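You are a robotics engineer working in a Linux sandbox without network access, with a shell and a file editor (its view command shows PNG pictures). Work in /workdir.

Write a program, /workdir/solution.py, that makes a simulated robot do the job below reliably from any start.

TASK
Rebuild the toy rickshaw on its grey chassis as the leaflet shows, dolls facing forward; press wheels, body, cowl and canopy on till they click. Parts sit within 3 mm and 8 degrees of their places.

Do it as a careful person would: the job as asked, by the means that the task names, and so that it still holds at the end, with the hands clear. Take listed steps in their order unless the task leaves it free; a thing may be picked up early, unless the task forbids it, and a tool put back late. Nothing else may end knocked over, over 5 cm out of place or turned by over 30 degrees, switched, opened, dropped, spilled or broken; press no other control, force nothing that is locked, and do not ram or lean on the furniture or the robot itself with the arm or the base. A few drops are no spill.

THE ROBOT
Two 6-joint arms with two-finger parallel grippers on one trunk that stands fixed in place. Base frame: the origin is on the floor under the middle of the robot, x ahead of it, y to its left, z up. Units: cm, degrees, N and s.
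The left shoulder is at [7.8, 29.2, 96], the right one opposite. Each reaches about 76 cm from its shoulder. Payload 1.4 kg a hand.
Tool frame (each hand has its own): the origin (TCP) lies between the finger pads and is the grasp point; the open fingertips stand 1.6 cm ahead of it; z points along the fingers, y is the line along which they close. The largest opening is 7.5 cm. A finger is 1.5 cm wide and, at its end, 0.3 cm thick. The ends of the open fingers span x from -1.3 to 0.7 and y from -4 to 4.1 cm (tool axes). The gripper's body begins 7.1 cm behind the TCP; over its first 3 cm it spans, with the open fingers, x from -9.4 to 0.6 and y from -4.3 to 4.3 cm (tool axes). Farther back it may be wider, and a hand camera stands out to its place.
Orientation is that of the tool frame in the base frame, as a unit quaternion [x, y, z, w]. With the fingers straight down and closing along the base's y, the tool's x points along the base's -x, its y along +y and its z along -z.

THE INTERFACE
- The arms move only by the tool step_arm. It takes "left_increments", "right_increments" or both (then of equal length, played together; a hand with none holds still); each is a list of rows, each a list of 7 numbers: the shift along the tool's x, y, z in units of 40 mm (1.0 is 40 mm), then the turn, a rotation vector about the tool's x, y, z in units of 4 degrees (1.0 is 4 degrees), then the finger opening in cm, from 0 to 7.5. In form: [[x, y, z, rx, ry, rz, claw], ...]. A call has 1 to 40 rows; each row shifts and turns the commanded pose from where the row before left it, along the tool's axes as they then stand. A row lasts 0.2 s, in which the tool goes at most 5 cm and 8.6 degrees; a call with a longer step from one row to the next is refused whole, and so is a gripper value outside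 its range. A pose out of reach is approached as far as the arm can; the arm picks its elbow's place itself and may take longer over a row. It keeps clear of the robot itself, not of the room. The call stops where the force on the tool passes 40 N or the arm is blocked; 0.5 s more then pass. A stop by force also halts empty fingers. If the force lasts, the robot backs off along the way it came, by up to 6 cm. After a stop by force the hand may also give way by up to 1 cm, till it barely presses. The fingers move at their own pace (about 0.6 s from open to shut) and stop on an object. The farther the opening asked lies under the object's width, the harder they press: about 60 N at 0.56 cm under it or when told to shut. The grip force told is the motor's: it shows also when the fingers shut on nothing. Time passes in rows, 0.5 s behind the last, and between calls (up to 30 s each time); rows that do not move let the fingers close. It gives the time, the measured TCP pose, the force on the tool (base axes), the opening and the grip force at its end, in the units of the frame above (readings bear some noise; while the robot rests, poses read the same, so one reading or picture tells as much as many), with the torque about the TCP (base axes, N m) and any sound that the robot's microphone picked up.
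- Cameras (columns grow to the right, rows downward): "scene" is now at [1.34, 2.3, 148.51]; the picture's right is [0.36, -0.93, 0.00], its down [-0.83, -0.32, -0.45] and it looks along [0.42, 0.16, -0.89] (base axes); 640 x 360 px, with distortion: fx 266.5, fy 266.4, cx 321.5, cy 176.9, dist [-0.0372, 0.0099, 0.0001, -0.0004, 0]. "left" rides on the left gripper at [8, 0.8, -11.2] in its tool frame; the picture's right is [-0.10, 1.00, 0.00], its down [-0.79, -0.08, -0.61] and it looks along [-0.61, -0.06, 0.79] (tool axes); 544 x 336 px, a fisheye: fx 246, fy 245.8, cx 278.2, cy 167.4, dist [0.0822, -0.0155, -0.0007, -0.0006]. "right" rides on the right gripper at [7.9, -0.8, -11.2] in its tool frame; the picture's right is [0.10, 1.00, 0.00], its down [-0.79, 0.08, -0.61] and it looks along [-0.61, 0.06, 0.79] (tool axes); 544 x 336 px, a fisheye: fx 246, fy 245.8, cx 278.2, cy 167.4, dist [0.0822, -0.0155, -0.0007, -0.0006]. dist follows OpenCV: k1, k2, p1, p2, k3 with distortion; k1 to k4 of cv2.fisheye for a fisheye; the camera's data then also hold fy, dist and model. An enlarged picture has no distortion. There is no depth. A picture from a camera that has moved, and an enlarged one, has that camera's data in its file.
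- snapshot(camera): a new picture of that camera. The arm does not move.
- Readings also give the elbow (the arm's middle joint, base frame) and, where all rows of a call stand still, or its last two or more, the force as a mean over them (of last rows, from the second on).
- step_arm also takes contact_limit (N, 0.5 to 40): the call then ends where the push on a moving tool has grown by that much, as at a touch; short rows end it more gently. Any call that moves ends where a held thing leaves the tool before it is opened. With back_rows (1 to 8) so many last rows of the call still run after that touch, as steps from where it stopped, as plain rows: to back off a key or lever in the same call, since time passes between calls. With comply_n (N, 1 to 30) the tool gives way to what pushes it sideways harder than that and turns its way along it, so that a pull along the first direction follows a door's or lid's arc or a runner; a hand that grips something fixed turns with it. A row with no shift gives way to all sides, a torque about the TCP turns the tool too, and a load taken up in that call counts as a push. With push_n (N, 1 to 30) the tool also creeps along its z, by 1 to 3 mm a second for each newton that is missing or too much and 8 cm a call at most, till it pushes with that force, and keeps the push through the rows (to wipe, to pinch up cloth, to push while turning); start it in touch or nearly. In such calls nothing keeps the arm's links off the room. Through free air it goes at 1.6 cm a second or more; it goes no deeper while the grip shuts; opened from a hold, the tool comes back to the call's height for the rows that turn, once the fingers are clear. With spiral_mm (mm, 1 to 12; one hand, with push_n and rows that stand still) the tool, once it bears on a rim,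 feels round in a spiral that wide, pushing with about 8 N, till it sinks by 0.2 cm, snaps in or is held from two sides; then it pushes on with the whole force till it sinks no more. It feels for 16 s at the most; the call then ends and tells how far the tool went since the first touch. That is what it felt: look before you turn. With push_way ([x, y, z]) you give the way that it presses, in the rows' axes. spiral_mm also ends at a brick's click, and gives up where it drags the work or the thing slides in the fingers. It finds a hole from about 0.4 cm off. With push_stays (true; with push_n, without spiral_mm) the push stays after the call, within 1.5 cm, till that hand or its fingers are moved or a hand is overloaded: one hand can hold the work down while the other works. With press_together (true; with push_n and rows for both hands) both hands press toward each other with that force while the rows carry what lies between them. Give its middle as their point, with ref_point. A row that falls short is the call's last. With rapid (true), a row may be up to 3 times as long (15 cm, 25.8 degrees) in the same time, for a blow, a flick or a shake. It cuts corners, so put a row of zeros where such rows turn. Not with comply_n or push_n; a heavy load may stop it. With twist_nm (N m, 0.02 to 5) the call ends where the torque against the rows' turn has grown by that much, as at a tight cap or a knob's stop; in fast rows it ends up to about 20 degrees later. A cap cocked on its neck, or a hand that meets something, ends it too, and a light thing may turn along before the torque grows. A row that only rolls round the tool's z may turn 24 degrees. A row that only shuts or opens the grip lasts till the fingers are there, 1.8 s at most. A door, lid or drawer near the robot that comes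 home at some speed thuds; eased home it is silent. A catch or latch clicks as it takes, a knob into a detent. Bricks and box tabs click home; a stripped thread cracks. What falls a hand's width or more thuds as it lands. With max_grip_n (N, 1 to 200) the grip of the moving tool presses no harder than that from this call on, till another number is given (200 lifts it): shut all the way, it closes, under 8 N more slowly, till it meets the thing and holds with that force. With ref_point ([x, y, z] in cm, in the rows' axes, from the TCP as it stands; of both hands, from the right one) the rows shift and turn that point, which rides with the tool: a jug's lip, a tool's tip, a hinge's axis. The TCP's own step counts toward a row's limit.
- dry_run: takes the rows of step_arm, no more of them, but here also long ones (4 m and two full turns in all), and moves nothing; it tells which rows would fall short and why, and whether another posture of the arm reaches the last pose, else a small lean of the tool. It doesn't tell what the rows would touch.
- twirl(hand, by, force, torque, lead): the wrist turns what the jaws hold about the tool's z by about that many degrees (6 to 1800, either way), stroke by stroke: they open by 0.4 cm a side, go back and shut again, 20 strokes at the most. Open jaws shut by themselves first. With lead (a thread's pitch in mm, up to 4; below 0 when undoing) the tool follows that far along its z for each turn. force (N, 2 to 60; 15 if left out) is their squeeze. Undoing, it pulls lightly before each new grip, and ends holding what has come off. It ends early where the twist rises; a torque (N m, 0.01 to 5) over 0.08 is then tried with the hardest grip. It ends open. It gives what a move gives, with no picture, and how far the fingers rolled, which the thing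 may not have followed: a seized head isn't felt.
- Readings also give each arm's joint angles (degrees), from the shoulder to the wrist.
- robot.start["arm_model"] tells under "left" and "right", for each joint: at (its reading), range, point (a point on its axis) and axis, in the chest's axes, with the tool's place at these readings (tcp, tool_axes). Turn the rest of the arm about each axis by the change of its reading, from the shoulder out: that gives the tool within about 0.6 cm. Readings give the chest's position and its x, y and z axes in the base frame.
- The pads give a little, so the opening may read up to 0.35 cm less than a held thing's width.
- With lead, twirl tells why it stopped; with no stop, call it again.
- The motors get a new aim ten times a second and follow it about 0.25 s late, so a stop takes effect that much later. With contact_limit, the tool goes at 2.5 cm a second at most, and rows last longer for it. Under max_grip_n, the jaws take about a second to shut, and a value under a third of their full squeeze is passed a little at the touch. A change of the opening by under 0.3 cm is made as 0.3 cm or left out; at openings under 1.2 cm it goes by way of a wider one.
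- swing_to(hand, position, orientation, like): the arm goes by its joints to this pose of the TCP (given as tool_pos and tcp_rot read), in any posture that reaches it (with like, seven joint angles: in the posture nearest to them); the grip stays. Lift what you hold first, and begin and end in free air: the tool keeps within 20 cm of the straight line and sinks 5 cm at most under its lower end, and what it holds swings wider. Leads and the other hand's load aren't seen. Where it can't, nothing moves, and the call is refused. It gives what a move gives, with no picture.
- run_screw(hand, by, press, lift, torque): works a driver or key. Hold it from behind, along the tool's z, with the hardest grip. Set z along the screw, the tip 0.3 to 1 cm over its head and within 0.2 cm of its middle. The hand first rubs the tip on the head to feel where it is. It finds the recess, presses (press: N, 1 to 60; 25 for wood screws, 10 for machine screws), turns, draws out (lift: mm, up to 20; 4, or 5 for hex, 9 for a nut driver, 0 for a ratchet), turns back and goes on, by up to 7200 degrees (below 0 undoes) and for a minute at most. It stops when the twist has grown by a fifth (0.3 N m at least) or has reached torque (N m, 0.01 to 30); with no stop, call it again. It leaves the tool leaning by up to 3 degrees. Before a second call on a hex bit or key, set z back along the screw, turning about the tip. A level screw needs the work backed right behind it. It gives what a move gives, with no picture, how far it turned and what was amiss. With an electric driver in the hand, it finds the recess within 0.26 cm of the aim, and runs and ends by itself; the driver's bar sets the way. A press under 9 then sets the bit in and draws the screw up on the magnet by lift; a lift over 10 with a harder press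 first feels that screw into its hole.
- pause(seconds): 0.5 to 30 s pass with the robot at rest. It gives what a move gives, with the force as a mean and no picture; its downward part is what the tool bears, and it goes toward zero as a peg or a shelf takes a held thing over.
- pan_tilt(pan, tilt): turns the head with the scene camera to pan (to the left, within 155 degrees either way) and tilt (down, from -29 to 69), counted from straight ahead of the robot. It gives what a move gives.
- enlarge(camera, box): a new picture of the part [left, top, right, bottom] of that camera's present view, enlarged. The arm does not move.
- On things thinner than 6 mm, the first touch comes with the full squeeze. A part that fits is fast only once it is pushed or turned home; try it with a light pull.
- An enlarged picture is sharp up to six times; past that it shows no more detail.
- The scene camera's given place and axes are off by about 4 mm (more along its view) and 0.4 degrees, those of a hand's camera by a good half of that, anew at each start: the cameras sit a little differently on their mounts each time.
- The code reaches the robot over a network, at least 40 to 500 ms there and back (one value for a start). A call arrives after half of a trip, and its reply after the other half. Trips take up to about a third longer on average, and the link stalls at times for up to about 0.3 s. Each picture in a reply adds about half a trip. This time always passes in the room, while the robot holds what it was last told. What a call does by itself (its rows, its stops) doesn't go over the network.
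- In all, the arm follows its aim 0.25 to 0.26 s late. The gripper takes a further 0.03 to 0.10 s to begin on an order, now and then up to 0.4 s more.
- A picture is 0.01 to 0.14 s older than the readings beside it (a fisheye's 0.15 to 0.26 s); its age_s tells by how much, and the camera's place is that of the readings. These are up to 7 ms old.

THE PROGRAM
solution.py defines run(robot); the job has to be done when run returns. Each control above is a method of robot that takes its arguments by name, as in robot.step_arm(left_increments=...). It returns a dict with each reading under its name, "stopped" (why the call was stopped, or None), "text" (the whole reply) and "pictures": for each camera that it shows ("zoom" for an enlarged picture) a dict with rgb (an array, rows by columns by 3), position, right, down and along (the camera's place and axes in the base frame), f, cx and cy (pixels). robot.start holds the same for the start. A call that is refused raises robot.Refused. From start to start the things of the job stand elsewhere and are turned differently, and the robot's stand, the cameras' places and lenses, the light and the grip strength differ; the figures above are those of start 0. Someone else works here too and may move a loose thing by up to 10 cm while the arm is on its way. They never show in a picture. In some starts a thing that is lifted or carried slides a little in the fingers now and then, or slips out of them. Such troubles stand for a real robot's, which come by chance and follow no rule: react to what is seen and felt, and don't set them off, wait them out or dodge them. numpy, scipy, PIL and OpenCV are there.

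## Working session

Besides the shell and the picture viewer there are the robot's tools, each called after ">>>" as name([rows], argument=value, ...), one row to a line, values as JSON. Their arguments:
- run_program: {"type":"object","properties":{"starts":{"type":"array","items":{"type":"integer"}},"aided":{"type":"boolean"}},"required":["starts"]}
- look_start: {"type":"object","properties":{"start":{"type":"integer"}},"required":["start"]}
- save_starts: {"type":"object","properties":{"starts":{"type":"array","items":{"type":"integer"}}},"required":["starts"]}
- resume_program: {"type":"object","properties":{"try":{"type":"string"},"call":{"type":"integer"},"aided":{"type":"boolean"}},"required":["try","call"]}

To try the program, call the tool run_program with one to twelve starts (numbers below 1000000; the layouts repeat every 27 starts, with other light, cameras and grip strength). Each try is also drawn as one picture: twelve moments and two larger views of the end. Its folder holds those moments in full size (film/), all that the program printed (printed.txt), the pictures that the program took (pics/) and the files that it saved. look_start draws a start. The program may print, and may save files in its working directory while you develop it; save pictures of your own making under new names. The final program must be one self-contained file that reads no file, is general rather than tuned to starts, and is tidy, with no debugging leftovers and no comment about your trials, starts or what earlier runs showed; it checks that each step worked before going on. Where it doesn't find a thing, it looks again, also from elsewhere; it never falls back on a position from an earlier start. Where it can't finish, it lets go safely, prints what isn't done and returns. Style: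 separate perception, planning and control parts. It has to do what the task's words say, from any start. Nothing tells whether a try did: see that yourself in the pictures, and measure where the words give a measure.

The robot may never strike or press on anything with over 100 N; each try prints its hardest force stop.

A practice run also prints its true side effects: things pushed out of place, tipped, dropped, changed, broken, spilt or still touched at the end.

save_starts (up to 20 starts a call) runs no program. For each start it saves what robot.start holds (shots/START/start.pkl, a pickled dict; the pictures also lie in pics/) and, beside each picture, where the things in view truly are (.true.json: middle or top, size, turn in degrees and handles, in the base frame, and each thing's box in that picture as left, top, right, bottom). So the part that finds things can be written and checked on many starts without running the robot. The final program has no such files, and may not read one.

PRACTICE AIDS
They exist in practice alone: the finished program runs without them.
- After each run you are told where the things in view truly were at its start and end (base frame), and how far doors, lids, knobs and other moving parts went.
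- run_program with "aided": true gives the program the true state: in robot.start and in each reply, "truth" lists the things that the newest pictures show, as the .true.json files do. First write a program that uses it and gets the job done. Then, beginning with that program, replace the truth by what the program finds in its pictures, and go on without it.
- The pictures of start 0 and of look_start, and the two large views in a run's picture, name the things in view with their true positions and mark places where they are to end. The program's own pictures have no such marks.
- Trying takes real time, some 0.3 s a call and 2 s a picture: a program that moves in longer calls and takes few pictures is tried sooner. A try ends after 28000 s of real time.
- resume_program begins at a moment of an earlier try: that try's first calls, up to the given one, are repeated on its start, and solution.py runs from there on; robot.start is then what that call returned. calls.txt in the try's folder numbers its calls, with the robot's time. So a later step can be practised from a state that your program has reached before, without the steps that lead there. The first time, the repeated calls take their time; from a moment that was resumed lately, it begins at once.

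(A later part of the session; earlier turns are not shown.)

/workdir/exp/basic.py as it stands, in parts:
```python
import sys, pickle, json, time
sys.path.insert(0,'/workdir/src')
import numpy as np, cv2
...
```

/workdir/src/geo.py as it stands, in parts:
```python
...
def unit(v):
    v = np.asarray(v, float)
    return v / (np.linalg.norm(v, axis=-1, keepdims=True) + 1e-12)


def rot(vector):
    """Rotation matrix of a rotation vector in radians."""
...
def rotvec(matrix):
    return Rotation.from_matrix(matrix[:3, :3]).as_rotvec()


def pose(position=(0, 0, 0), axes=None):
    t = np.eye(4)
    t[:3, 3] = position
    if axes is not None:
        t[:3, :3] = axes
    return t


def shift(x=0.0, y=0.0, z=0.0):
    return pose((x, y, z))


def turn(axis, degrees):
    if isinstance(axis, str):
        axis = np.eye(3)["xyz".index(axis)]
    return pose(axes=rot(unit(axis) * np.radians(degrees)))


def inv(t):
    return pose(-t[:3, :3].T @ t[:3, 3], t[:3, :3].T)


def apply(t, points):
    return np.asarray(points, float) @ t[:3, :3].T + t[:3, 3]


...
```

View /tmp/a.png

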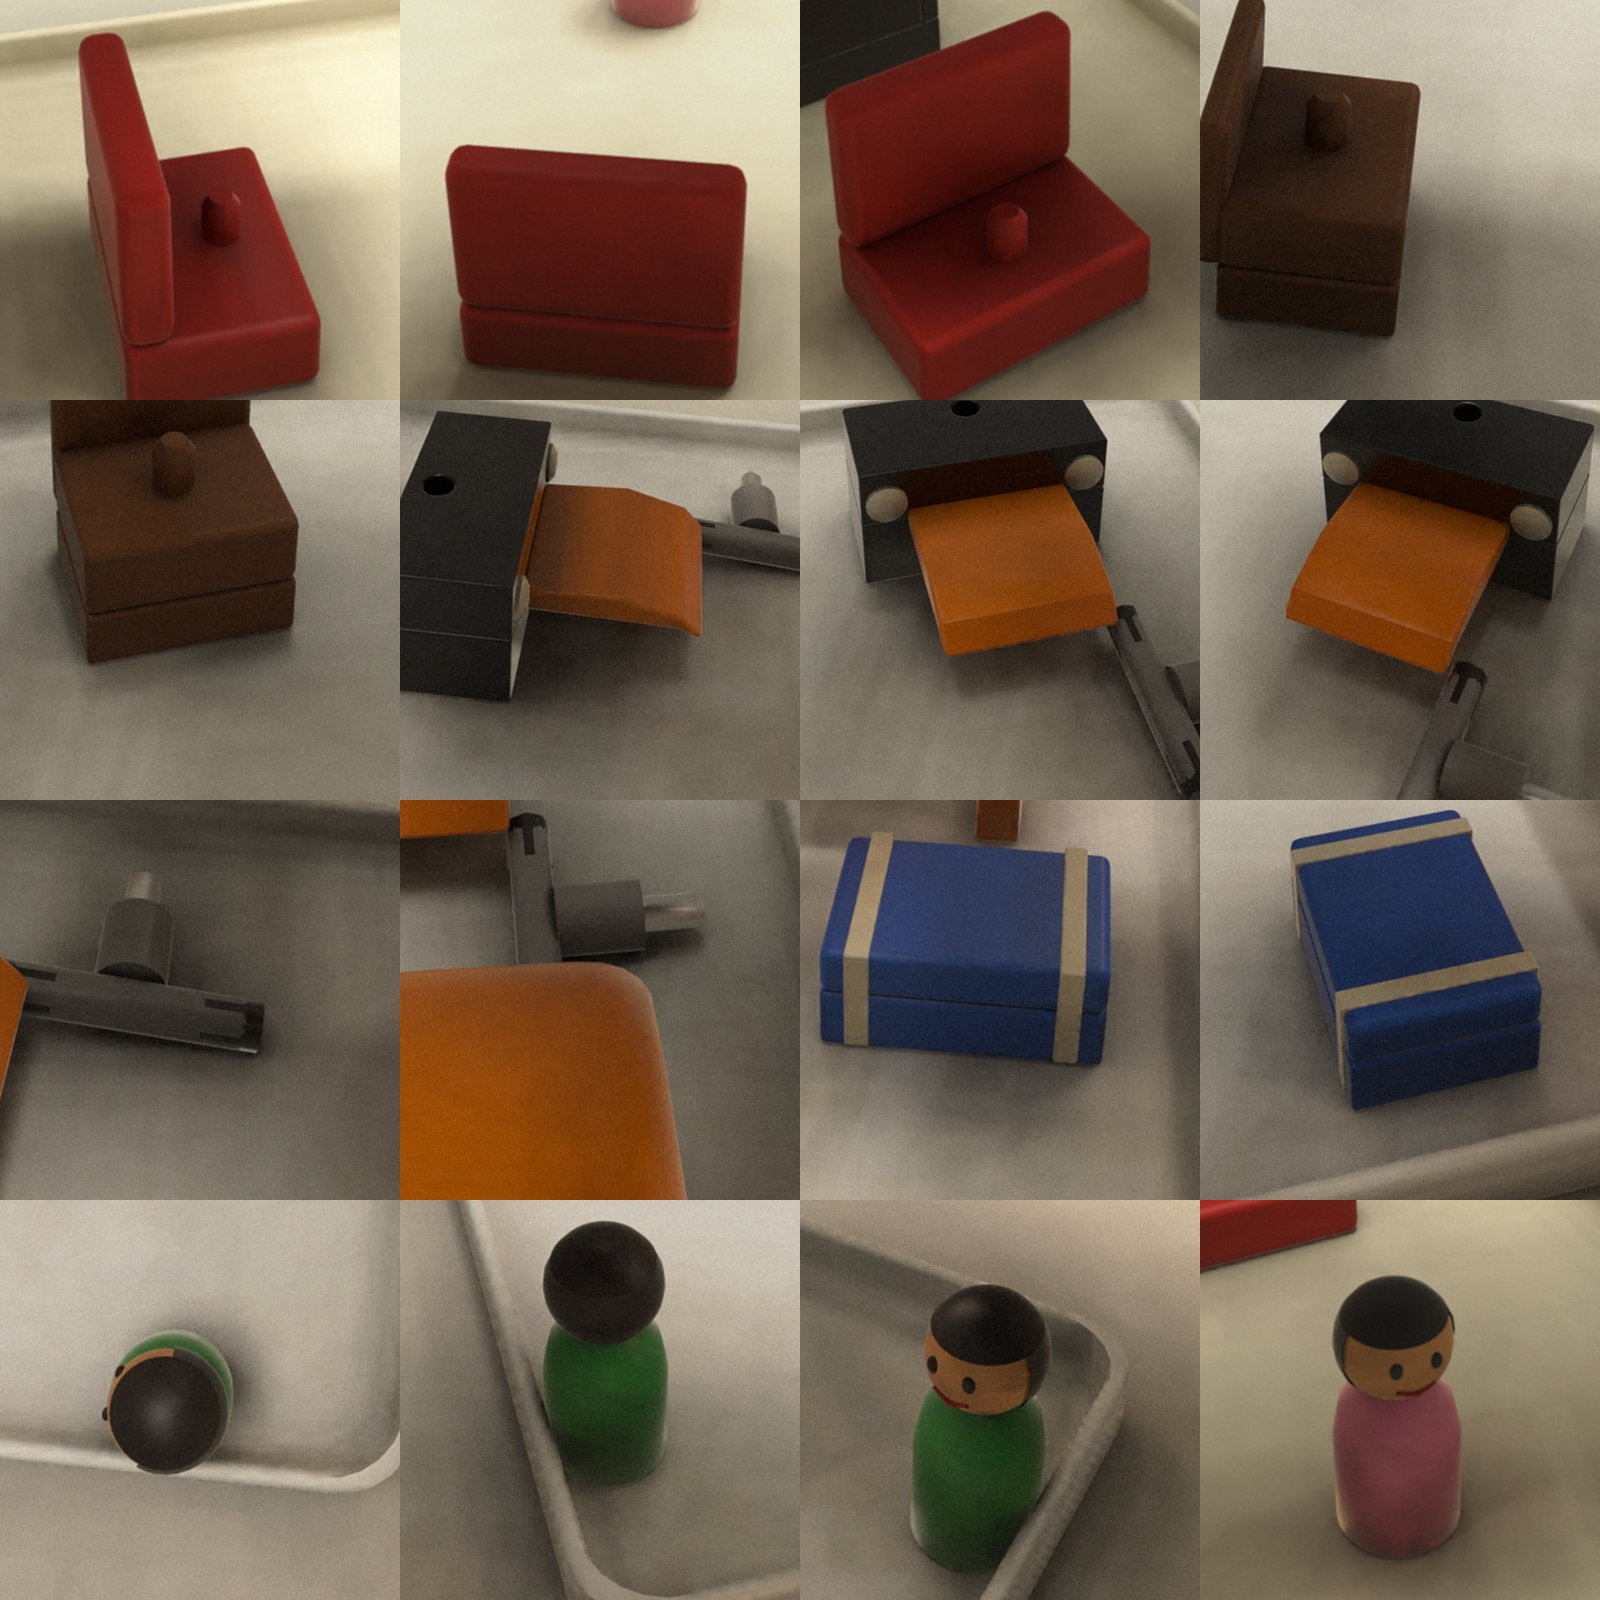

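```bash
cd /workdir
cat > src/shapes.py <<'EOF'
import numpy as np
from scipy.spatial import ConvexHull
from geo import *

COLOURS = dict(
    table=(195, 190, 180), grey=(110, 108, 108), black=(32, 32, 32), finger=(38, 38, 38), hole=(10, 10, 10),
    steel=(120, 120, 120), lead=(75, 73, 73), red=(150, 35, 32), brown=(88, 48, 28), orange=(205, 110, 25),
    blue=(42, 65, 135), strap=(165, 155, 130), green=(40, 100, 40), pink=(160, 75, 95), skin=(160, 105, 60),
    hair=(38, 32, 28), yellow=(170, 130, 15), lamp=(150, 145, 125), wood=(140, 105, 60), hub=(105, 105, 105))


class Solid:
    """A convex piece of one colour: the hull of some points, swollen by a rounding radius."""

    def __init__(self, points, colour, radius=0.0, trust=1.0):
        self.points, self.colour, self.radius, self.trust = np.asarray(points, float), colour, radius, trust

    def moved(self, t):
        return Solid(apply(t, self.points), self.colour, self.radius, self.trust)


def box(x, y, z, colour, radius=0.0, trust=1.0):
    spans = [(-s, s) if np.isscalar(s) else sorted(s) for s in (x, y, z)]
    x, y, z = [(low + radius, high - radius) for low, high in spans]
    return Solid([(a, b, c) for a in x for b in y for c in z], colour, radius, trust)


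def slab(outline, y, colour, radius=0.0, trust=1.0):
    """An outline in the x-z plane, drawn out along y."""
    return Solid([(a, b, c) for a, c in outline for b in ((-y, y) if np.isscalar(y) else y)], colour, radius, trust)


def lathe(profile, colour, at=(0, 0, 0), axis="z", sides=20, trust=1.0):
    """A profile of (radius, height) pairs, turned about an axis."""
    angles = np.arange(sides) * 2 * np.pi / sides
    swell = 1 + (1 - np.cos(np.pi / sides)) * 0.6
    points = np.array([(r * swell * np.cos(a), r * swell * np.sin(a), h) for r, h in profile for a in angles])
    order = dict(x=[2, 0, 1], y=[1, 2, 0], z=[0, 1, 2])[axis]
    return Solid(points[:, order] + at, colour, trust=trust)


def mirrored(*solids):
    return [*solids, *(s.moved(np.diag([1.0, -1, 1, 1])) for s in solids)]


class Shape:
    """Solids made ready for sight tests (face planes) and for fitting (points along the edges)."""

    def __init__(self, solids, spacing=0.2):
        self.solids = solids
        planes, starts, rows = [], [], []
        for index, solid in enumerate(solids):
            hull = ConvexHull(solid.points)
            faces = hull.equations[np.unique(hull.equations.round(4), axis=0, return_index=True)[1]]
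            starts.append(sum(map(len, planes)))
            planes.append(faces - [0, 0, 0, solid.radius])
            if solid.trust > 0:
                rows += [(*row, index) for row in self._edge_points(hull, spacing)]
        self.planes, self.starts = np.vstack(planes).astype(np.float32), np.array(starts)
        rows = np.array(rows).reshape(-1, 14)
        self.point, self.tangent, self.face_a, self.face_b = (rows[:, i:i + 3] for i in (0, 3, 6, 9))
        self.length, self.owner = rows[:, 12], rows[:, 13].astype(int)
        self.radius = np.array([s.radius for s in solids])[self.owner]
        self.trust = np.array([s.trust for s in solids])[self.owner]
        self.sharp = (np.sum(self.face_a * self.face_b, 1) < 0.65) & (self.radius < 0.04)
        self.colours = np.array([COLOURS[s.colour] for s in solids], float)
        corners = np.vstack([s.points + sign * s.radius for s in solids for sign in (-1, 1)])
        self.low, self.high = corners.min(0), corners.max(0)
        self.middle, self.reach = (self.low + self.high) / 2, np.linalg.norm(self.high - self.low) / 2

    @staticmethod
    def _edge_points(hull, spacing):
        for face, neighbours in enumerate(hull.neighbors):
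            for corner, other in enumerate(neighbours):
                a, b = hull.equations[face, :3], hull.equations[other, :3]
                if other < face or a @ b > 0.9999:
                    continue
                start, end = hull.points[np.delete(hull.simplices[face], corner)]
                length = np.linalg.norm(end - start)
                count = max(1, int(round(length / spacing)))
                for s in (np.arange(count) + 0.5) / count:
                    yield (*(start + s * (end - start)), *((end - start) / length), *a, *b, length / count)

    def cast(self, origin, rays):
        """Distance along each unit ray to the first solid that it meets (inf if none), and that solid."""
        depth, solid = np.full(len(rays), np.inf), np.zeros(len(rays), int)
        to_middle = self.middle - origin
        along = rays @ to_middle
        near = np.flatnonzero(to_middle @ to_middle - along ** 2 < self.reach ** 2)
        if len(near):
            height = (self.planes[:, :3] @ origin + self.planes[:, 3]).astype(np.float32)[:, None]
            slope = self.planes[:, :3] @ rays[near].T.astype(np.float32)
            slope[slope == 0] = 1e-9
            crossing = -height / slope
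            enter = np.maximum.reduceat(np.where(slope < 0, crossing, 0), self.starts)
            leave = np.minimum.reduceat(np.where(slope > 0, crossing, np.inf), self.starts)
            enter[(enter >= leave) | (enter <= 0)] = np.inf
            solid[near] = enter.argmin(0)
            depth[near] = enter.min(0)
        return depth, solid

    def clearance(self, points):
        """A lower bound of each point's distance from the shape (below zero inside it)."""
        heights = self.planes[:, :3] @ points.T.astype(np.float32) + self.planes[:, 3:]
        return np.maximum.reduceat(heights, self.starts).min(0)
EOF
cat > src/vision.py <<'EOF'
import cv2
import numpy as np
from scipy.ndimage import gaussian_filter1d, maximum_filter1d
from geo import *
from shapes import *


def tones(rgb):
    """Lightness and two colour differences, on a scale that shadows change little."""
    r, g, b = np.moveaxis(np.log(np.asarray(rgb, np.float32) + 40), -1, 0)
    return np.stack([(r + g + b) / 3, (r - g) * 0.9, (b - g) * 0.9], -1)


class Picture:
    """A camera picture with its lens; `pose` is the camera's place as far as it is known."""

    def __init__(self, data, camera_pose=None):
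        self.rgb = data["rgb"]
        self.read_pose = pose(data["position"], orthonormal(np.array([data["right"], data["down"], data["along"]]).T))
        self.pose = self.read_pose if camera_pose is None else camera_pose
        self.focal = np.array([data["f"], data.get("fy", data["f"])])
        self.centre = np.array([data["cx"], data["cy"]])
        self.fisheye = np.asarray(data["dist"]) if data.get("model") == "fisheye" else None
        self.size = np.array(self.rgb.shape[1::-1])
        self.tones = tones(cv2.GaussianBlur(self.rgb.astype(np.float32), (0, 0), 0.6))

    def _bend(self, angle):
        return angle * (1 + sum(k * angle ** (2 * i + 2) for i, k in enumerate(self.fisheye)))

    def pixels(self, points):
        """Pixels of points given in the camera's frame."""
        if self.fisheye is None:
            return points[..., :2] / np.maximum(points[..., 2:], 1e-3) * self.focal + self.centre
        out = np.linalg.norm(points[..., :2], axis=-1, keepdims=True) + 1e-9
        angle = np.minimum(np.arctan2(out, points[..., 2:]), 1.7)
        return points[..., :2] / out * self._bend(angle) * self.focal + self.centre

    def rays(self, pixels):
        """Unit rays, in the camera's frame, through pixels."""
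        flat = (np.asarray(pixels, float) - self.centre) / self.focal
        if self.fisheye is None:
            return unit(np.concatenate([flat, np.ones_like(flat[..., :1])], -1))
        bent = np.linalg.norm(flat, axis=-1, keepdims=True) + 1e-9
        angles = np.linspace(0, 1.6, 400)
        angle = np.interp(bent, self._bend(angles), angles)
        return np.concatenate([flat / bent * np.sin(angle), np.cos(angle)], -1)

    def inside(self, pixels, margin=2):
        return np.all((pixels > margin) & (pixels < self.size - 1 - margin), -1)

    def sample(self, pixels, image=None):
        pixels = pixels.astype(np.float32)
        return cv2.remap(self.tones if image is None else image, pixels[..., 0], pixels[..., 1], cv2.INTER_LINEAR,
                         borderMode=cv2.BORDER_REPLICATE)


def first_hits(placed, rays):
    """Depth and colour of what each ray from the camera meets; `placed` holds (shape, pose in the camera)."""
    depth, colour = np.full(len(rays), np.inf), np.tile(np.array(COLOURS["table"], float), (len(rays), 1))
    for shape, t in placed:
        hit, solid = shape.cast(inv(t)[:3, 3], rays @ t[:3, :3])
        nearer = hit < depth
        depth[nearer], colour[nearer] = hit[nearer], shape.colours[solid[nearer]]
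    return depth, colour


class Outline:
    """The edges of a shape that a picture should show, and how well the picture shows an edge beside each."""

    def __init__(self, picture, shape, t, others=(), most=420):
        point = apply(t, shape.point)
        ray = unit(point)
        local = ray @ t[:3, :3]
        facing_a, facing_b = -np.sum(shape.face_a * local, 1), -np.sum(shape.face_b * local, 1)
        rim = facing_a * facing_b < 0
        index = np.flatnonzero(rim | (shape.sharp & (facing_a > 0) & (facing_b > 0)))
        across = np.cross(shape.tangent[index], local[index])
        weight = np.linalg.norm(across, axis=1) * shape.length[index] * shape.trust[index]
        across = unit(across)
        across *= np.where(np.sum(across * (shape.face_a + shape.face_b)[index], 1) < 0, -1, 1)[:, None]
        normal = across @ t[:3, :3].T
        point = point[index] + normal * shape.radius[index, None]
        keep = np.flatnonzero(picture.inside(picture.pixels(point), 4) & (point[:, 2] > 1) & (weight > 0.01))
        if len(keep) > 2 * most:
            weight *= len(keep) / (2 * most)
            keep = keep[np.linspace(0, len(keep) - 1, 2 * most).astype(int)]
        index, point, normal, weight = index[keep], point[keep], normal[keep], weight[keep]
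        distance = np.linalg.norm(point, axis=1)
        rays = unit(np.vstack([point + 0.045 * normal, point - 0.045 * normal]))
        depth, colour = first_hits([(shape, t), *others], rays)
        depth = depth.reshape(2, -1) - distance
        contrast = -np.diff(tones(colour).reshape(2, -1, 3), axis=0)[0]
        distinct = np.linalg.norm(contrast, axis=1) > 0.25
        rim = rim[index]
        seen = (depth[0] > np.where(rim, -0.03, -0.25)) & (depth[1] > -0.45) & (depth[1] < 0.45)
        seen &= distinct | ~rim | (depth[0] > 0.25)
        glancing = rim & shape.sharp[index] & (np.maximum(facing_a, facing_b)[index] < 0.25)
        weight *= np.where(distinct, 1.0, 0.3) * np.where(glancing, 0.4, 1.0)
        self.index, self.weight, self.distinct = index[seen], weight[seen], distinct[seen]
        self.point, self.normal, self.contrast = point[seen], normal[seen], contrast[seen]
        self.local_point, self.local_normal = apply(inv(t), self.point), self.normal @ t[:3, :3]
        self.picture = picture
        self.pixel = picture.pixels(self.point)
        tangent = unit(picture.pixels(self.point + 0.01 * np.cross(self.normal, unit(self.point))) - self.pixel)
        outward = (picture.pixels(self.point + 0.01 * self.normal) - self.pixel) / 0.01
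        outward -= tangent * np.sum(outward * tangent, 1, keepdims=True)
        self.scale = np.linalg.norm(outward, axis=1)
        self.tangent, self.outward = tangent, unit(outward)

    def __len__(self):
        return len(self.index)

    def search(self, span):
        """Rates each step, up to `span` pixels to both sides of each point, as a place for its edge."""
        self.span = span = int(np.ceil(span)) + 3
        steps = np.arange(-span, span + 1)
        line = self.pixel[:, None] + steps[:, None] * self.outward[:, None]
        width = np.clip(0.07 * np.median(self.scale), 1.0, 3.0)
        strips = [self.picture.sample(line + s * width * self.tangent[:, None]) for s in (-1, 0, 1)]
        slope = gaussian_filter1d(sum(strips) / 3, 0.9, axis=1, order=1, mode="nearest")
        plain = np.linalg.norm(slope, axis=2)
        signed = np.einsum("nsc,nc->ns", slope, unit(self.contrast))
        strength = np.where(self.distinct[:, None], np.maximum(signed, 0.25 * plain), plain)
        askew = np.linalg.norm(strips[2] - strips[0], axis=2) / (2 * width)
        self.strength = strength
        clear = np.maximum(strength - 0.8 * askew - 0.004, 0)
        full = np.where(self.distinct, 0.035 * np.linalg.norm(self.contrast, axis=1) + 0.008, 0.015)[:, None]
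        peak = strength >= maximum_filter1d(strength, 3, axis=1)
        self.rating = np.where(peak & self.picture.inside(line, 1), clear / (clear + full), 0)
        self.rating[:, [0, -1]] = 0
        bend = np.minimum(np.roll(strength, 1, 1) + np.roll(strength, -1, 1) - 2 * strength, -1e-9)
        self.place = steps + np.clip((np.roll(strength, 1, 1) - np.roll(strength, -1, 1)) / (2 * bend), -0.5, 0.5)
        return self

    def offsets(self, t):
        """How many pixels outward each edge point lies if the shape stands at `t`."""
        moved = apply(t, self.local_point)
        return np.sum((self.picture.pixels(moved) - self.pixel) * self.outward, 1)

    def match(self, offsets, slack):
        """For each point, the way in pixels to its likeliest edge, and that edge's merit."""
        gap = self.place - offsets[:, None]
        merit = self.rating ** 2 * np.exp(-0.5 * (gap / slack) ** 2)
        best = merit.argmax(1)[:, None]
        return np.take_along_axis(gap, best, 1)[:, 0], np.take_along_axis(merit, best, 1)[:, 0]

    def best_shift(self, span, slack):
        """The shift in the picture, within `span` pixels, that brings the most edges into line, and its merit."""
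        wide = gaussian_filter1d(self.rating ** 2, slack, axis=1, mode="constant") * slack * 2.5
        grid = np.arange(-np.ceil(span / slack), np.ceil(span / slack) + 1) * slack
        shifts = np.stack(np.meshgrid(grid, grid), -1).reshape(-1, 2)
        shifts = shifts[np.linalg.norm(shifts, axis=1) <= span]
        columns = np.clip(np.rint(self.outward @ shifts.T).astype(int) + self.span, 0, 2 * self.span)
        merit = self.weight @ np.take_along_axis(np.minimum(wide, 0.8), columns, 1) / self.weight.sum()
        best = np.argmax(merit * (1 - 0.15 * np.sum(shifts ** 2, 1) / span ** 2))
        return shifts[best], merit[best]

    def agreement(self, t=None):
        """The share of the outline that has an edge right on it."""
        gap = self.place - (0 if t is None else self.offsets(t)[:, None])
        slack = np.maximum(1.2, 0.04 * self.scale)[:, None]
        found = np.max(np.minimum(self.rating / 0.45, 1) * (np.abs(gap) < slack), 1)
        return float(self.weight @ found / (self.weight.sum() + 1e-9))


class Body:
    """Something with a pose that a fit may change: a part, a finger pair or a camera."""

    def __init__(self, shape, t):
        self.shape, self.pose = shape, t


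def adjoint(t):
    x, y, z = t[:3, 3]
    r = t[:3, :3]
    return np.block([[r, np.array([[0, -z, y], [z, 0, -x], [-y, x, 0]]) @ r], [np.zeros((3, 3)), r]])


def twist_pose(twist):
    return pose(twist[:3], rot(twist[3:]))


def pose_twist(t):
    return np.r_[t[:3, 3], rotvec(t)]


class Tie:
    """The belief that frame `at` on body `b` lies at `expected` in body `a` (None: in the room), with spreads
    in cm and degrees along and about the axes of `expected`."""

    def __init__(self, a, b, expected, cm, degrees, at=np.eye(4)):
        self.a, self.b, self.expected, self.at = a, b, expected, at
        self.stiffness = 1 / np.r_[np.broadcast_to(cm, 3), np.radians(np.broadcast_to(degrees, 3))]

    def linear(self):
        base = np.eye(4) if self.a is None else self.a.pose
        frame = self.b.pose @ self.at
        error = inv(base @ self.expected) @ frame
        scale = self.stiffness[:, None] * np.kron(np.eye(2), error[:3, :3])
        slopes = [(self.b, scale @ adjoint(inv(self.at))), (self.a, -scale @ adjoint(inv(frame) @ base))]
        return self.stiffness * pose_twist(error), slopes


def outline_of(picture, body, scenery, most=420):
    view = inv(picture.pose)
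    others = [(other.shape, view @ other.pose) for other in scenery if other is not body]
    return Outline(picture, body.shape, view @ body.pose, others, most)


def adjust(sightings, free, ties, scenery, slacks=(0.25, 0.1, 0.04)):
    """Moves the `free` bodies and pictures till the (picture, body) pairs in `sightings` agree with their edges
    and with the ties. Edges are sought ever nearer, within about `slacks` cm. Gives each pair's agreement."""
    column = {id(item): slice(6 * i, 6 * i + 6) for i, item in enumerate(free)}
    outlines = []
    for slack in slacks:
        outlines = [outline_of(picture, body, scenery) for picture, body in sightings]
        for outline in filter(len, outlines):
            outline.search(max(3.0, 2.5 * slack * np.median(outline.scale)))
        for narrowing in (1.0, 0.8, 0.6, 0.5, 0.4):
            blocks = [tie.linear() for tie in ties]
            for outline, (picture, body) in zip(outlines, sightings):
                if len(outline):
                    t = inv(picture.pose) @ body.pose
                    reach = max(0.9, narrowing * slack * np.median(outline.scale))
                    gap, merit = outline.match(outline.offsets(t), reach)
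                    root = np.sqrt(merit * outline.weight) / max(1.0, 0.5 * reach)
                    slope = np.hstack([outline.local_normal, np.cross(outline.local_point, outline.local_normal)])
                    slope *= (root * outline.scale)[:, None]
                    blocks.append((-root * gap, [(body, slope), (picture, -slope @ adjoint(inv(t)))]))
            normal, pull = np.eye(6 * len(free)) * 1e-3, np.zeros(6 * len(free))
            for error, slopes in blocks:
                jacobian = np.zeros((len(error), len(pull)))
                for item, slope in slopes:
                    if id(item) in column:
                        jacobian[:, column[id(item)]] += slope
                normal += jacobian.T @ jacobian
                pull -= jacobian.T @ error
            step = np.linalg.solve(normal, pull)
            for item in free:
                item.pose = item.pose @ twist_pose(step[column[id(item)]])
    return [outline.agreement(inv(picture.pose) @ body.pose) if len(outline) else 0.0
            for outline, (picture, body) in zip(outlines, sightings)]


def slide(picture, body, scenery, span, move_camera=False):
    """Shifts the body across the view (or the camera the other way), by up to `span` cm, onto its edges."""
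    outline = outline_of(picture, body, scenery, 200)
    if len(outline) < 6:
        return 0.0
    scale = np.median(outline.scale)
    pixels, merit = outline.search(span * scale).best_shift(span * scale, max(1.0, span * scale / 12, 0.07 * scale))
    middle = np.average(outline.point, 0, outline.weight)
    target = picture.rays(picture.pixels(middle) + pixels) * np.linalg.norm(middle)
    way = shift(*(picture.pose[:3, :3] @ (target - middle)))
    if move_camera:
        picture.pose = inv(way) @ picture.pose
    else:
        body.pose = way @ body.pose
    return merit
EOF
cat >> src/geo.py <<'EOF'


def orthonormal(matrix):
    u, _, v = np.linalg.svd(matrix)
    return u @ v
EOF
cat > exp/dev.py <<'EOF'
import sys,pickle,glob,time
sys.path.insert(0,'/workdir/src')
from vision import *
np.set_printoptions(precision=2,suppress=True,linewidth=200)
def load(f):
    d=pickle.load(open(f,'rb')); p=Picture(d); p.data=d; p.tag=d.get('tag'); return p
def truth_pose(p,name,shape=None):
    t=[t for t in p.data['truth'] if t['name']==name][0]
    T=shift(*t['centre'])@turn('z',t['yaw'])
    return T if shape is None else T@shift(*-shape.middle)
def draw(p,bodies,scenery=(),k=2,gain=1.0,crop=True,flip=True):
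    im=cv2.resize((255*(p.rgb[...,::-1]/255.)**(1/gain)).astype(np.uint8),None,fx=k,fy=k,interpolation=cv2.INTER_CUBIC)
    allp=[]
    for b in bodies:
        o=outline_of(p,b,list(bodies)+[s for s in scenery if s not in bodies],2000)
        if not len(o): continue
        o.search(3); gap,m=o.match(np.zeros(len(o)),1.5); allp.append(o.pixel)
        for u,g,mm,d in zip(o.pixel,gap,m,o.distinct):
            c=(0,255,0) if (abs(g)<1.2 and mm>0.05) else ((0,0,255) if d else (255,160,0))
            cv2.circle(im,(int(((u[0]+.5)*k-.5)*16),int(((u[1]+.5)*k-.5)*16)),14,c,-1,cv2.LINE_AA,4)
    if crop and allp:
        a=np.vstack(allp); lo=np.maximum(0,(a.min(0)-15)*k).astype(int); hi=((a.max(0)+15)*k).astype(int)
        im=im[lo[1]:hi[1],lo[0]:hi[0]]
    return im[::-1,::-1] if flip else im
def sheet(ims,f='/tmp/a.png',W=1600):
    rows=[[]];w=0
    for im in ims:
        if w+im.shape[1]>W and rows[-1]: rows.append([]); w=0
        rows[-1].append(im); w+=im.shape[1]
    R=[]
    for r in rows:
        H=max(x.shape[0] for x in r); R.append(np.hstack([np.pad(x,((0,H-x.shape[0]),(0,0),(0,0))) for x in r]))
    W=max(r.shape[1] for r in R)
    cv2.imwrite(f,np.vstack([np.pad(r,((0,0),(0,W-r.shape[1]),(0,0))) for r in R]))
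def rectify(p,T,ax,val,ur,vr,k=60,gain=1.0):
    """picture mapped on the plane ax=val of frame T with a cm grid"""
    u=np.arange(ur[0],ur[1],1/k); v=np.arange(vr[1],vr[0],-1/k); U,V=np.meshgrid(u,v); C=np.full_like(U,val)
    P=np.stack({'z':(U,V,C),'y':(U,C,V),'x':(C,U,V)}[ax],-1)
    im=p.sample(p.pixels(apply(inv(p.pose)@T,P)),p.rgb)[...,::-1]
    im=(255*(im/255.)**(1/gain)).astype(np.uint8).copy()
    for a in range(int(np.ceil(ur[0])),int(ur[1])+1):
        x=int(round((a-ur[0])*k)); im[::3,min(x,im.shape[1]-1)]=(255,255,0); cv2.putText(im,str(a),(x+2,12),0,.4,(0,255,255))
    for a in range(int(np.ceil(vr[0])),int(vr[1])+1):
        y=int(round((vr[1]-a)*k)); im[min(y,im.shape[0]-1),::3]=(255,255,0); cv2.putText(im,str(a),(2,y-2),0,.4,(0,255,255))
    return im
def fitcam(p,b,scenery=(),span=1.5,cm=1.,deg=5.):
    """fit the camera pose to a fixed body"""
    sc=[b,*scenery]
    slide(p,b,sc,span,True)
    at=inv(p.pose)@b.pose@shift(*b.shape.middle)
    return adjust([(p,b)],[p],[Tie(None,p,p.pose@at,cm,deg,at)],sc,(0.4,0.25,0.15,0.08,0.04))[0]
def fitparams(make,par,free,pics,T=np.eye(4),iters=4,sig=0.15,slacks=(0.12,0.08,0.05,0.04,0.03,0.03)):
    """refine shape parameters and the cameras; the body stays at T"""
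    p0=dict(par)
    for it in range(iters):
        sh=Shape(make(**par),0.12); b=Body(sh,T); n=len(free); N=n+6*len(pics)
        H=np.eye(N)*1e-2; g=np.zeros(N)
        base=make(**par); var=[]
        for k in free:
            q=dict(par); q[k]+=1e-3; var.append(make(**q))
        # motion of each sample = least squares affine motion of its solid's nearest points
        D=np.zeros((len(sh.point),n,3)); DR=np.zeros((len(sh.point),n))
        for si,s in enumerate(base):
            idx=np.flatnonzero(sh.owner==si)
            if not len(idx): continue
            rel=s.points[None]-sh.point[idx][:,None]; al=np.einsum('nvk,nk->nv',rel,sh.tangent[idx])
            off=np.linalg.norm(rel-al[...,None]*sh.tangent[idx][:,None],axis=2)
            ia=np.where((off<1e-5)&(al>0),al,1e9).argmin(1); ib=np.where((off<1e-5)&(al<0),-al,1e9).argmin(1)
            r=np.arange(len(idx)); wa=-al[r,ib]/(al[r,ia]-al[r,ib]+1e-12)
            for j,v in enumerate(var):
                d=(v[si].points-s.points)/1e-3
                D[idx,j]=d[ia]*wa[:,None]+d[ib]*(1-wa[:,None]); DR[idx,j]=(v[si].radius-s.radius)/1e-3
        ag=[]
        for i,p in enumerate(pics):
            o=outline_of(p,b,[b]+getattr(p,'scenery',[]),1500); sl=slacks[min(it,len(slacks)-1)]*np.median(o.scale); o.search(3*sl)
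            gap,m=o.match(np.zeros(len(o)),sl); root=np.sqrt(m*o.weight); ag.append(round(o.agreement(),2))
            Jm=np.zeros((len(o),N)); Jm[:,:n]=np.einsum('njk,nk->nj',D[o.index],o.local_normal)+DR[o.index]
            Jm[:,n+6*i:n+6*i+6]=np.hstack([o.local_normal,np.cross(o.local_point,o.local_normal)])
            Jm*=(root*o.scale)[:,None]; H+=Jm.T@Jm; g+=Jm.T@(root*gap)
            for a in range(6): H[n+6*i+a,n+6*i+a]+=1/(1. if a<3 else 0.05)**2
        for j,k in enumerate(free): H[j,j]+=1/sig**2; g[j]+=(p0[k]-par[k])/sig**2
        st=np.linalg.solve(H,g)
        for j,k in enumerate(free): par[k]+=st[j]
        for i,p in enumerate(pics): p.pose=T@inv(twist_pose(st[n+6*i:n+6*i+6]))@inv(T)@p.pose
    sd=np.sqrt(np.diag(np.linalg.inv(H)))
    print(ag,' '.join(f'{k}={par[k]:.3f}({sd[j]:.2f})' for j,k in enumerate(free)))
    return Body(Shape(make(**par)),T)
EOF
cat > /tmp/t.py <<'EOF'
import sys; sys.path.insert(0,'/workdir/exp')
from dev import *
def make(x0,x1,w,h,fx,fw,f0,f1,ax,fa,az,ar,al,fl,px,py,qx,qy,pr,ph,kx,kw,kl,kh,b0,b1,bw,bx,pt,pc,rad):
    peg=[(pr,h),(pr,ph-pc),(pt,ph)]
    return [box((x0,x1),w,(0,h),'grey',rad),box((x1,fx),fw,(f0,f1),'black'),box((bx,x0),bw,(b0,b1),'black'),
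      *mirrored(lathe([(ar,w),(ar,al-.15),(ar-.1,al)],'steel',(ax,0,az),'y'),lathe([(ar,fw),(ar,fl-.15),(ar-.1,fl)],'steel',(fa,0,az),'y'),
      lathe(peg,'grey',(px,py,0)),lathe(peg,'grey',(qx,qy,0))),box((kx-kw,kx+kw),kl,(h,kh),'grey')]
par=dict(x0=-7.65,x1=5.5,w=2.5,h=1.2,fx=7.85,fw=.35,f0=.1,f1=1.1,ax=-4.2,fa=7.2,az=.6,ar=.27,al=3.3,fl=1.15,px=-3.6,py=1.35,qx=4.6,qy=1.35,pr=.28,ph=2.0,kx=1.8,kw=.35,kl=.8,kh=1.8,b0=.3,b1=.9,bw=2.4,bx=-7.85,pt=.2,pc=.15,rad=.03)
pics=[load(f'/workdir/runs/006_start0/v_ch{i}.pkl') for i in range(4)]
T=truth_pose(pics[0],'rickshaw chassis')@shift(0,0,-1)
b=Body(Shape(make(**par)),T)
for p in pics:
    t=time.time(); print(fitcam(p,b,span=2),time.time()-t)
b=fitparams(make,par,[k for k in par if k not in('w','bx','rad')],pics,T,6,0.3,(0.25,0.15,0.1,0.06,0.04,0.03))
for p in pics:
    E=inv(p.read_pose)@p.pose; print(E[:3,3],np.degrees(rotvec(p.pose@inv(p.read_pose))))
sheet([draw(p,[b],k=2,gain=1.3) for p in pics],W=1800)
EOF
python3 /tmp/t.py
```

```text
0.4869851653942415 0.05464005470275879
0.5287604325012744 0.05944991111755371
0.5817025265201642 0.0588071346282959
0.7297815277972243 0.05968785285949707
[0.67, 0.67, 0.72, 0.88] x0=-7.563(0.02) x1=5.337(0.07) h=1.182(0.04) fx=7.898(0.09) fw=0.365(0.02) f0=0.168(0.12) f1=1.155(0.05) ax=-4.315(0.06) fa=7.002(0.11) az=0.334(0.14) ar=0.223(0.04) al=3.236(0.18) fl=1.115(0.10) px=-3.575(0.10) py=1.366(0.20) qx=4.452(0.08) qy=1.308(0.04) pr=0.295(0.05) ph=1.975(0.09) kx=1.385(0.07) kw=0.288(0.04) kl=0.834(0.08) kh=1.858(0.11) b0=0.237(0.18) b1=0.804(0.07) bw=2.374(0.05) pt=0.183(0.04) pc=0.175(0.19)
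[-0.29  0.77  0.4 ] [1.25 0.64 1.02]
[-0.06  0.19  0.02] [0.66 0.02 1.39]
[-0.18  0.3  -0.01] [0.14 0.43 1.1 ]
[-0.2   0.58  0.46] [-0.45 -0.19  1.53]
```

View /tmp/a.png

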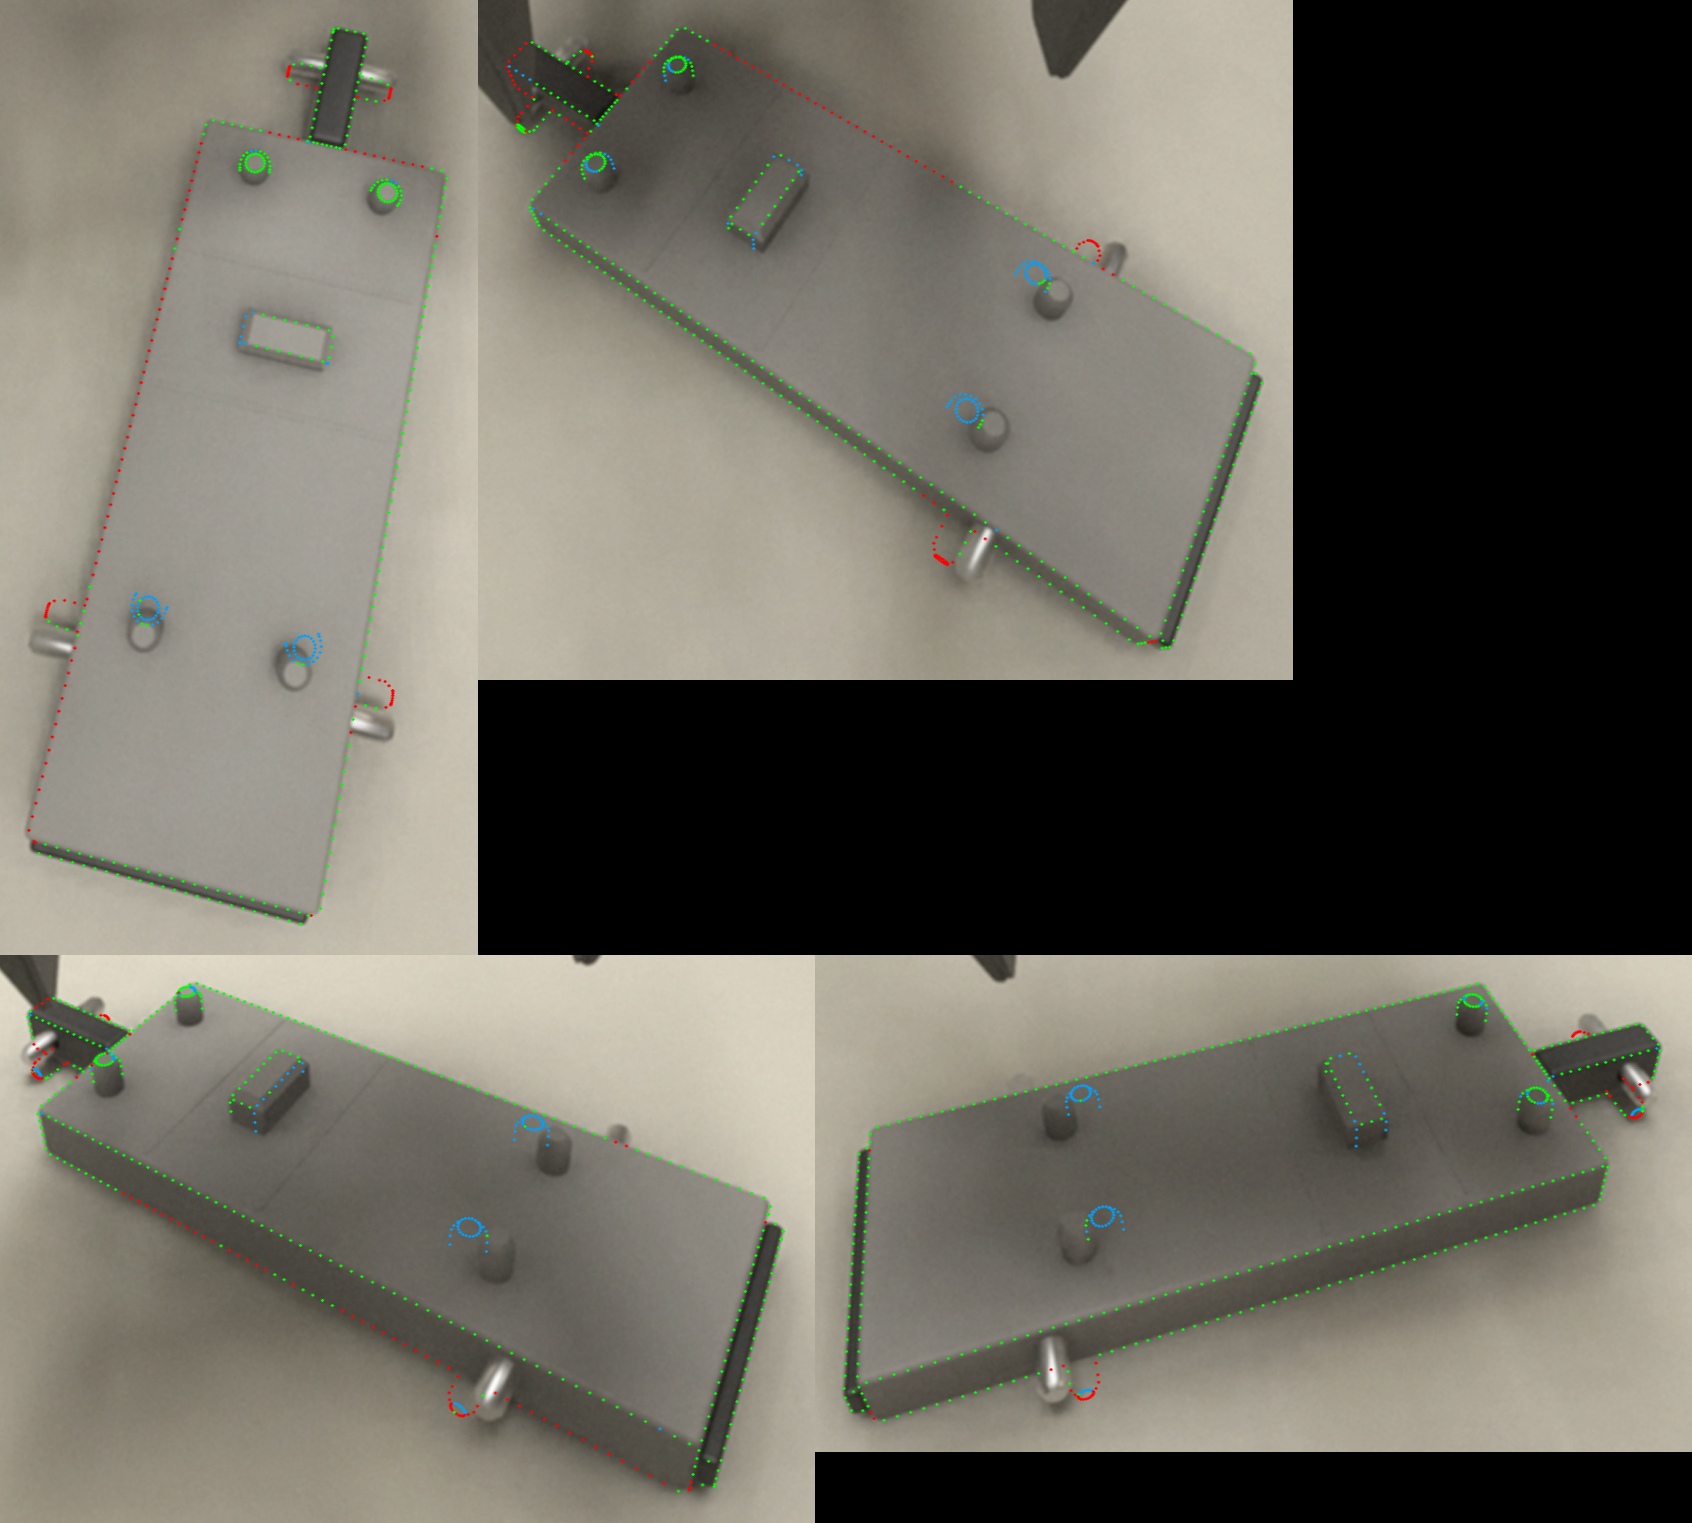

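```bash
cd /workdir; python3 - <<'EOF'
import re
s=open('src/vision.py').read()
s=s.replace("""        strength = np.where(self.distinct[:, None], np.maximum(signed, 0.25 * plain), plain)
""","""        doubt = np.interp(np.linalg.norm(self.contrast, axis=1), [0.25, 0.5, 0.9], [1.0, 0.7, 0.25])
        strength = np.maximum(signed, doubt[:, None] * plain)
""")
s=s.replace("""        full = np.where(self.distinct, 0.035 * np.linalg.norm(self.contrast, axis=1) + 0.008, 0.015)[:, None]
""","""        full = 0.012 + 0.03 * np.sum(self.contrast ** 2, 1, keepdims=True)
""")
s=s.replace("seen &= distinct | ~rim | (depth[0] > 0.25)","seen &= distinct | ~rim | (depth[0] > 0.15)")
open('src/vision.py','w').write(s)
s=open('/tmp/t.py').read()
s=s.replace("x1=5.5","x1=5.3").replace("ax=-4.2,fa=7.2","ax=-4.7,fa=7.1").replace("px=-3.6","px=-4.1").replace("qx=4.6","qx=4.45").replace("kx=1.8","kx=1.4")
s=s.replace("sheet(","#sheet(")
open('/tmp/t.py','w').write(s)
EOF
python3 /tmp/t.py; cat > /tmp/t2.py <<'EOF'
import sys; sys.path.insert(0,'/workdir/exp')
from dev import *
D='/workdir/runs/007_start0/'
def make(x0,x1,w,h,x2,h2):
    return [box((x0,x1),w,(0,.8),'black'),*mirrored(box((x0,x2),(w-.4,w),(.8,h),'black')),box((x0,x0+.4),w,(.8,h),'black'),box((x1-.35,x1),w,(.8,h2),'black')]
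par=dict(x0=-3.45,x1=3.65,w=2.5,h=3.2,x2=0.8,h2=2.3)
pics=[load(D+f'v_bo{i}.pkl') for i in (1,2,3)]
T=truth_pose(pics[0],'rear body')@shift(0,0,-1.6)
b=Body(Shape(make(**par)),T)
for p in pics: print(fitcam(p,b,span=1.5,cm=.5,deg=2))
b=fitparams(make,par,['x0','h2','x2','w'],pics,T,6,0.3,(0.25,0.15,0.1,0.06,0.04,0.03))
p=pics[0]
sheet([draw(p,[b],k=1.3,gain=1.8) for p in pics]+[rectify(p,T,'y',-2.5,(-4.5,4.5),(-.5,4),80,2),rectify(p,T,'y',-3.7,(-4.5,4.5),(-.5,4),80,2),rectify(pics[1],T,'x',par['x0'],(-4.5,4.5),(-.5,4),80,2),rectify(pics[1],T,'z',0.8,(-4.5,4.5),(-3,3),80,2.2)])
EOF
python3 /tmp/t2.py
```

```text
0.7828591970027982 0.05890321731567383
0.6264469734771696 0.06609725952148438
0.637953191213707 0.06563162803649902
0.8615890053186782 0.06769776344299316
[0.85, 0.74, 0.77, 0.9] x0=-7.571(0.02) x1=5.329(0.05) h=1.179(0.03) fx=7.906(0.08) fw=0.358(0.02) f0=0.158(0.12) f1=1.157(0.05) ax=-4.685(0.03) fa=7.137(0.08) az=0.744(0.07) ar=0.166(0.02) al=3.339(0.07) fl=1.220(0.07) px=-4.058(0.04) py=1.310(0.04) qx=4.435(0.06) qy=1.311(0.04) pr=0.299(0.03) ph=1.967(0.07) kx=1.327(0.07) kw=0.308(0.05) kl=0.819(0.07) kh=1.823(0.11) b0=0.221(0.17) b1=0.808(0.07) bw=2.368(0.06) pt=0.179(0.03) pc=0.167(0.13)
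[-0.24  0.33  0.2 ] [ 1.05 -0.6   1.13]
[-0.23  0.02 -0.04] [ 0.27 -0.5   1.55]
[-0.23  0.28  0.02] [0.15 0.39 1.21]
[-0.15  0.55  0.46] [-0.47 -0.29  1.45]
0.5340562166007691
0.8018340359741346
0.7624353321767813
[0.6, 0.8, 0.76] x0=-3.644(0.06) h2=2.378(0.04) x2=0.931(0.05) w=2.576(0.02)
```

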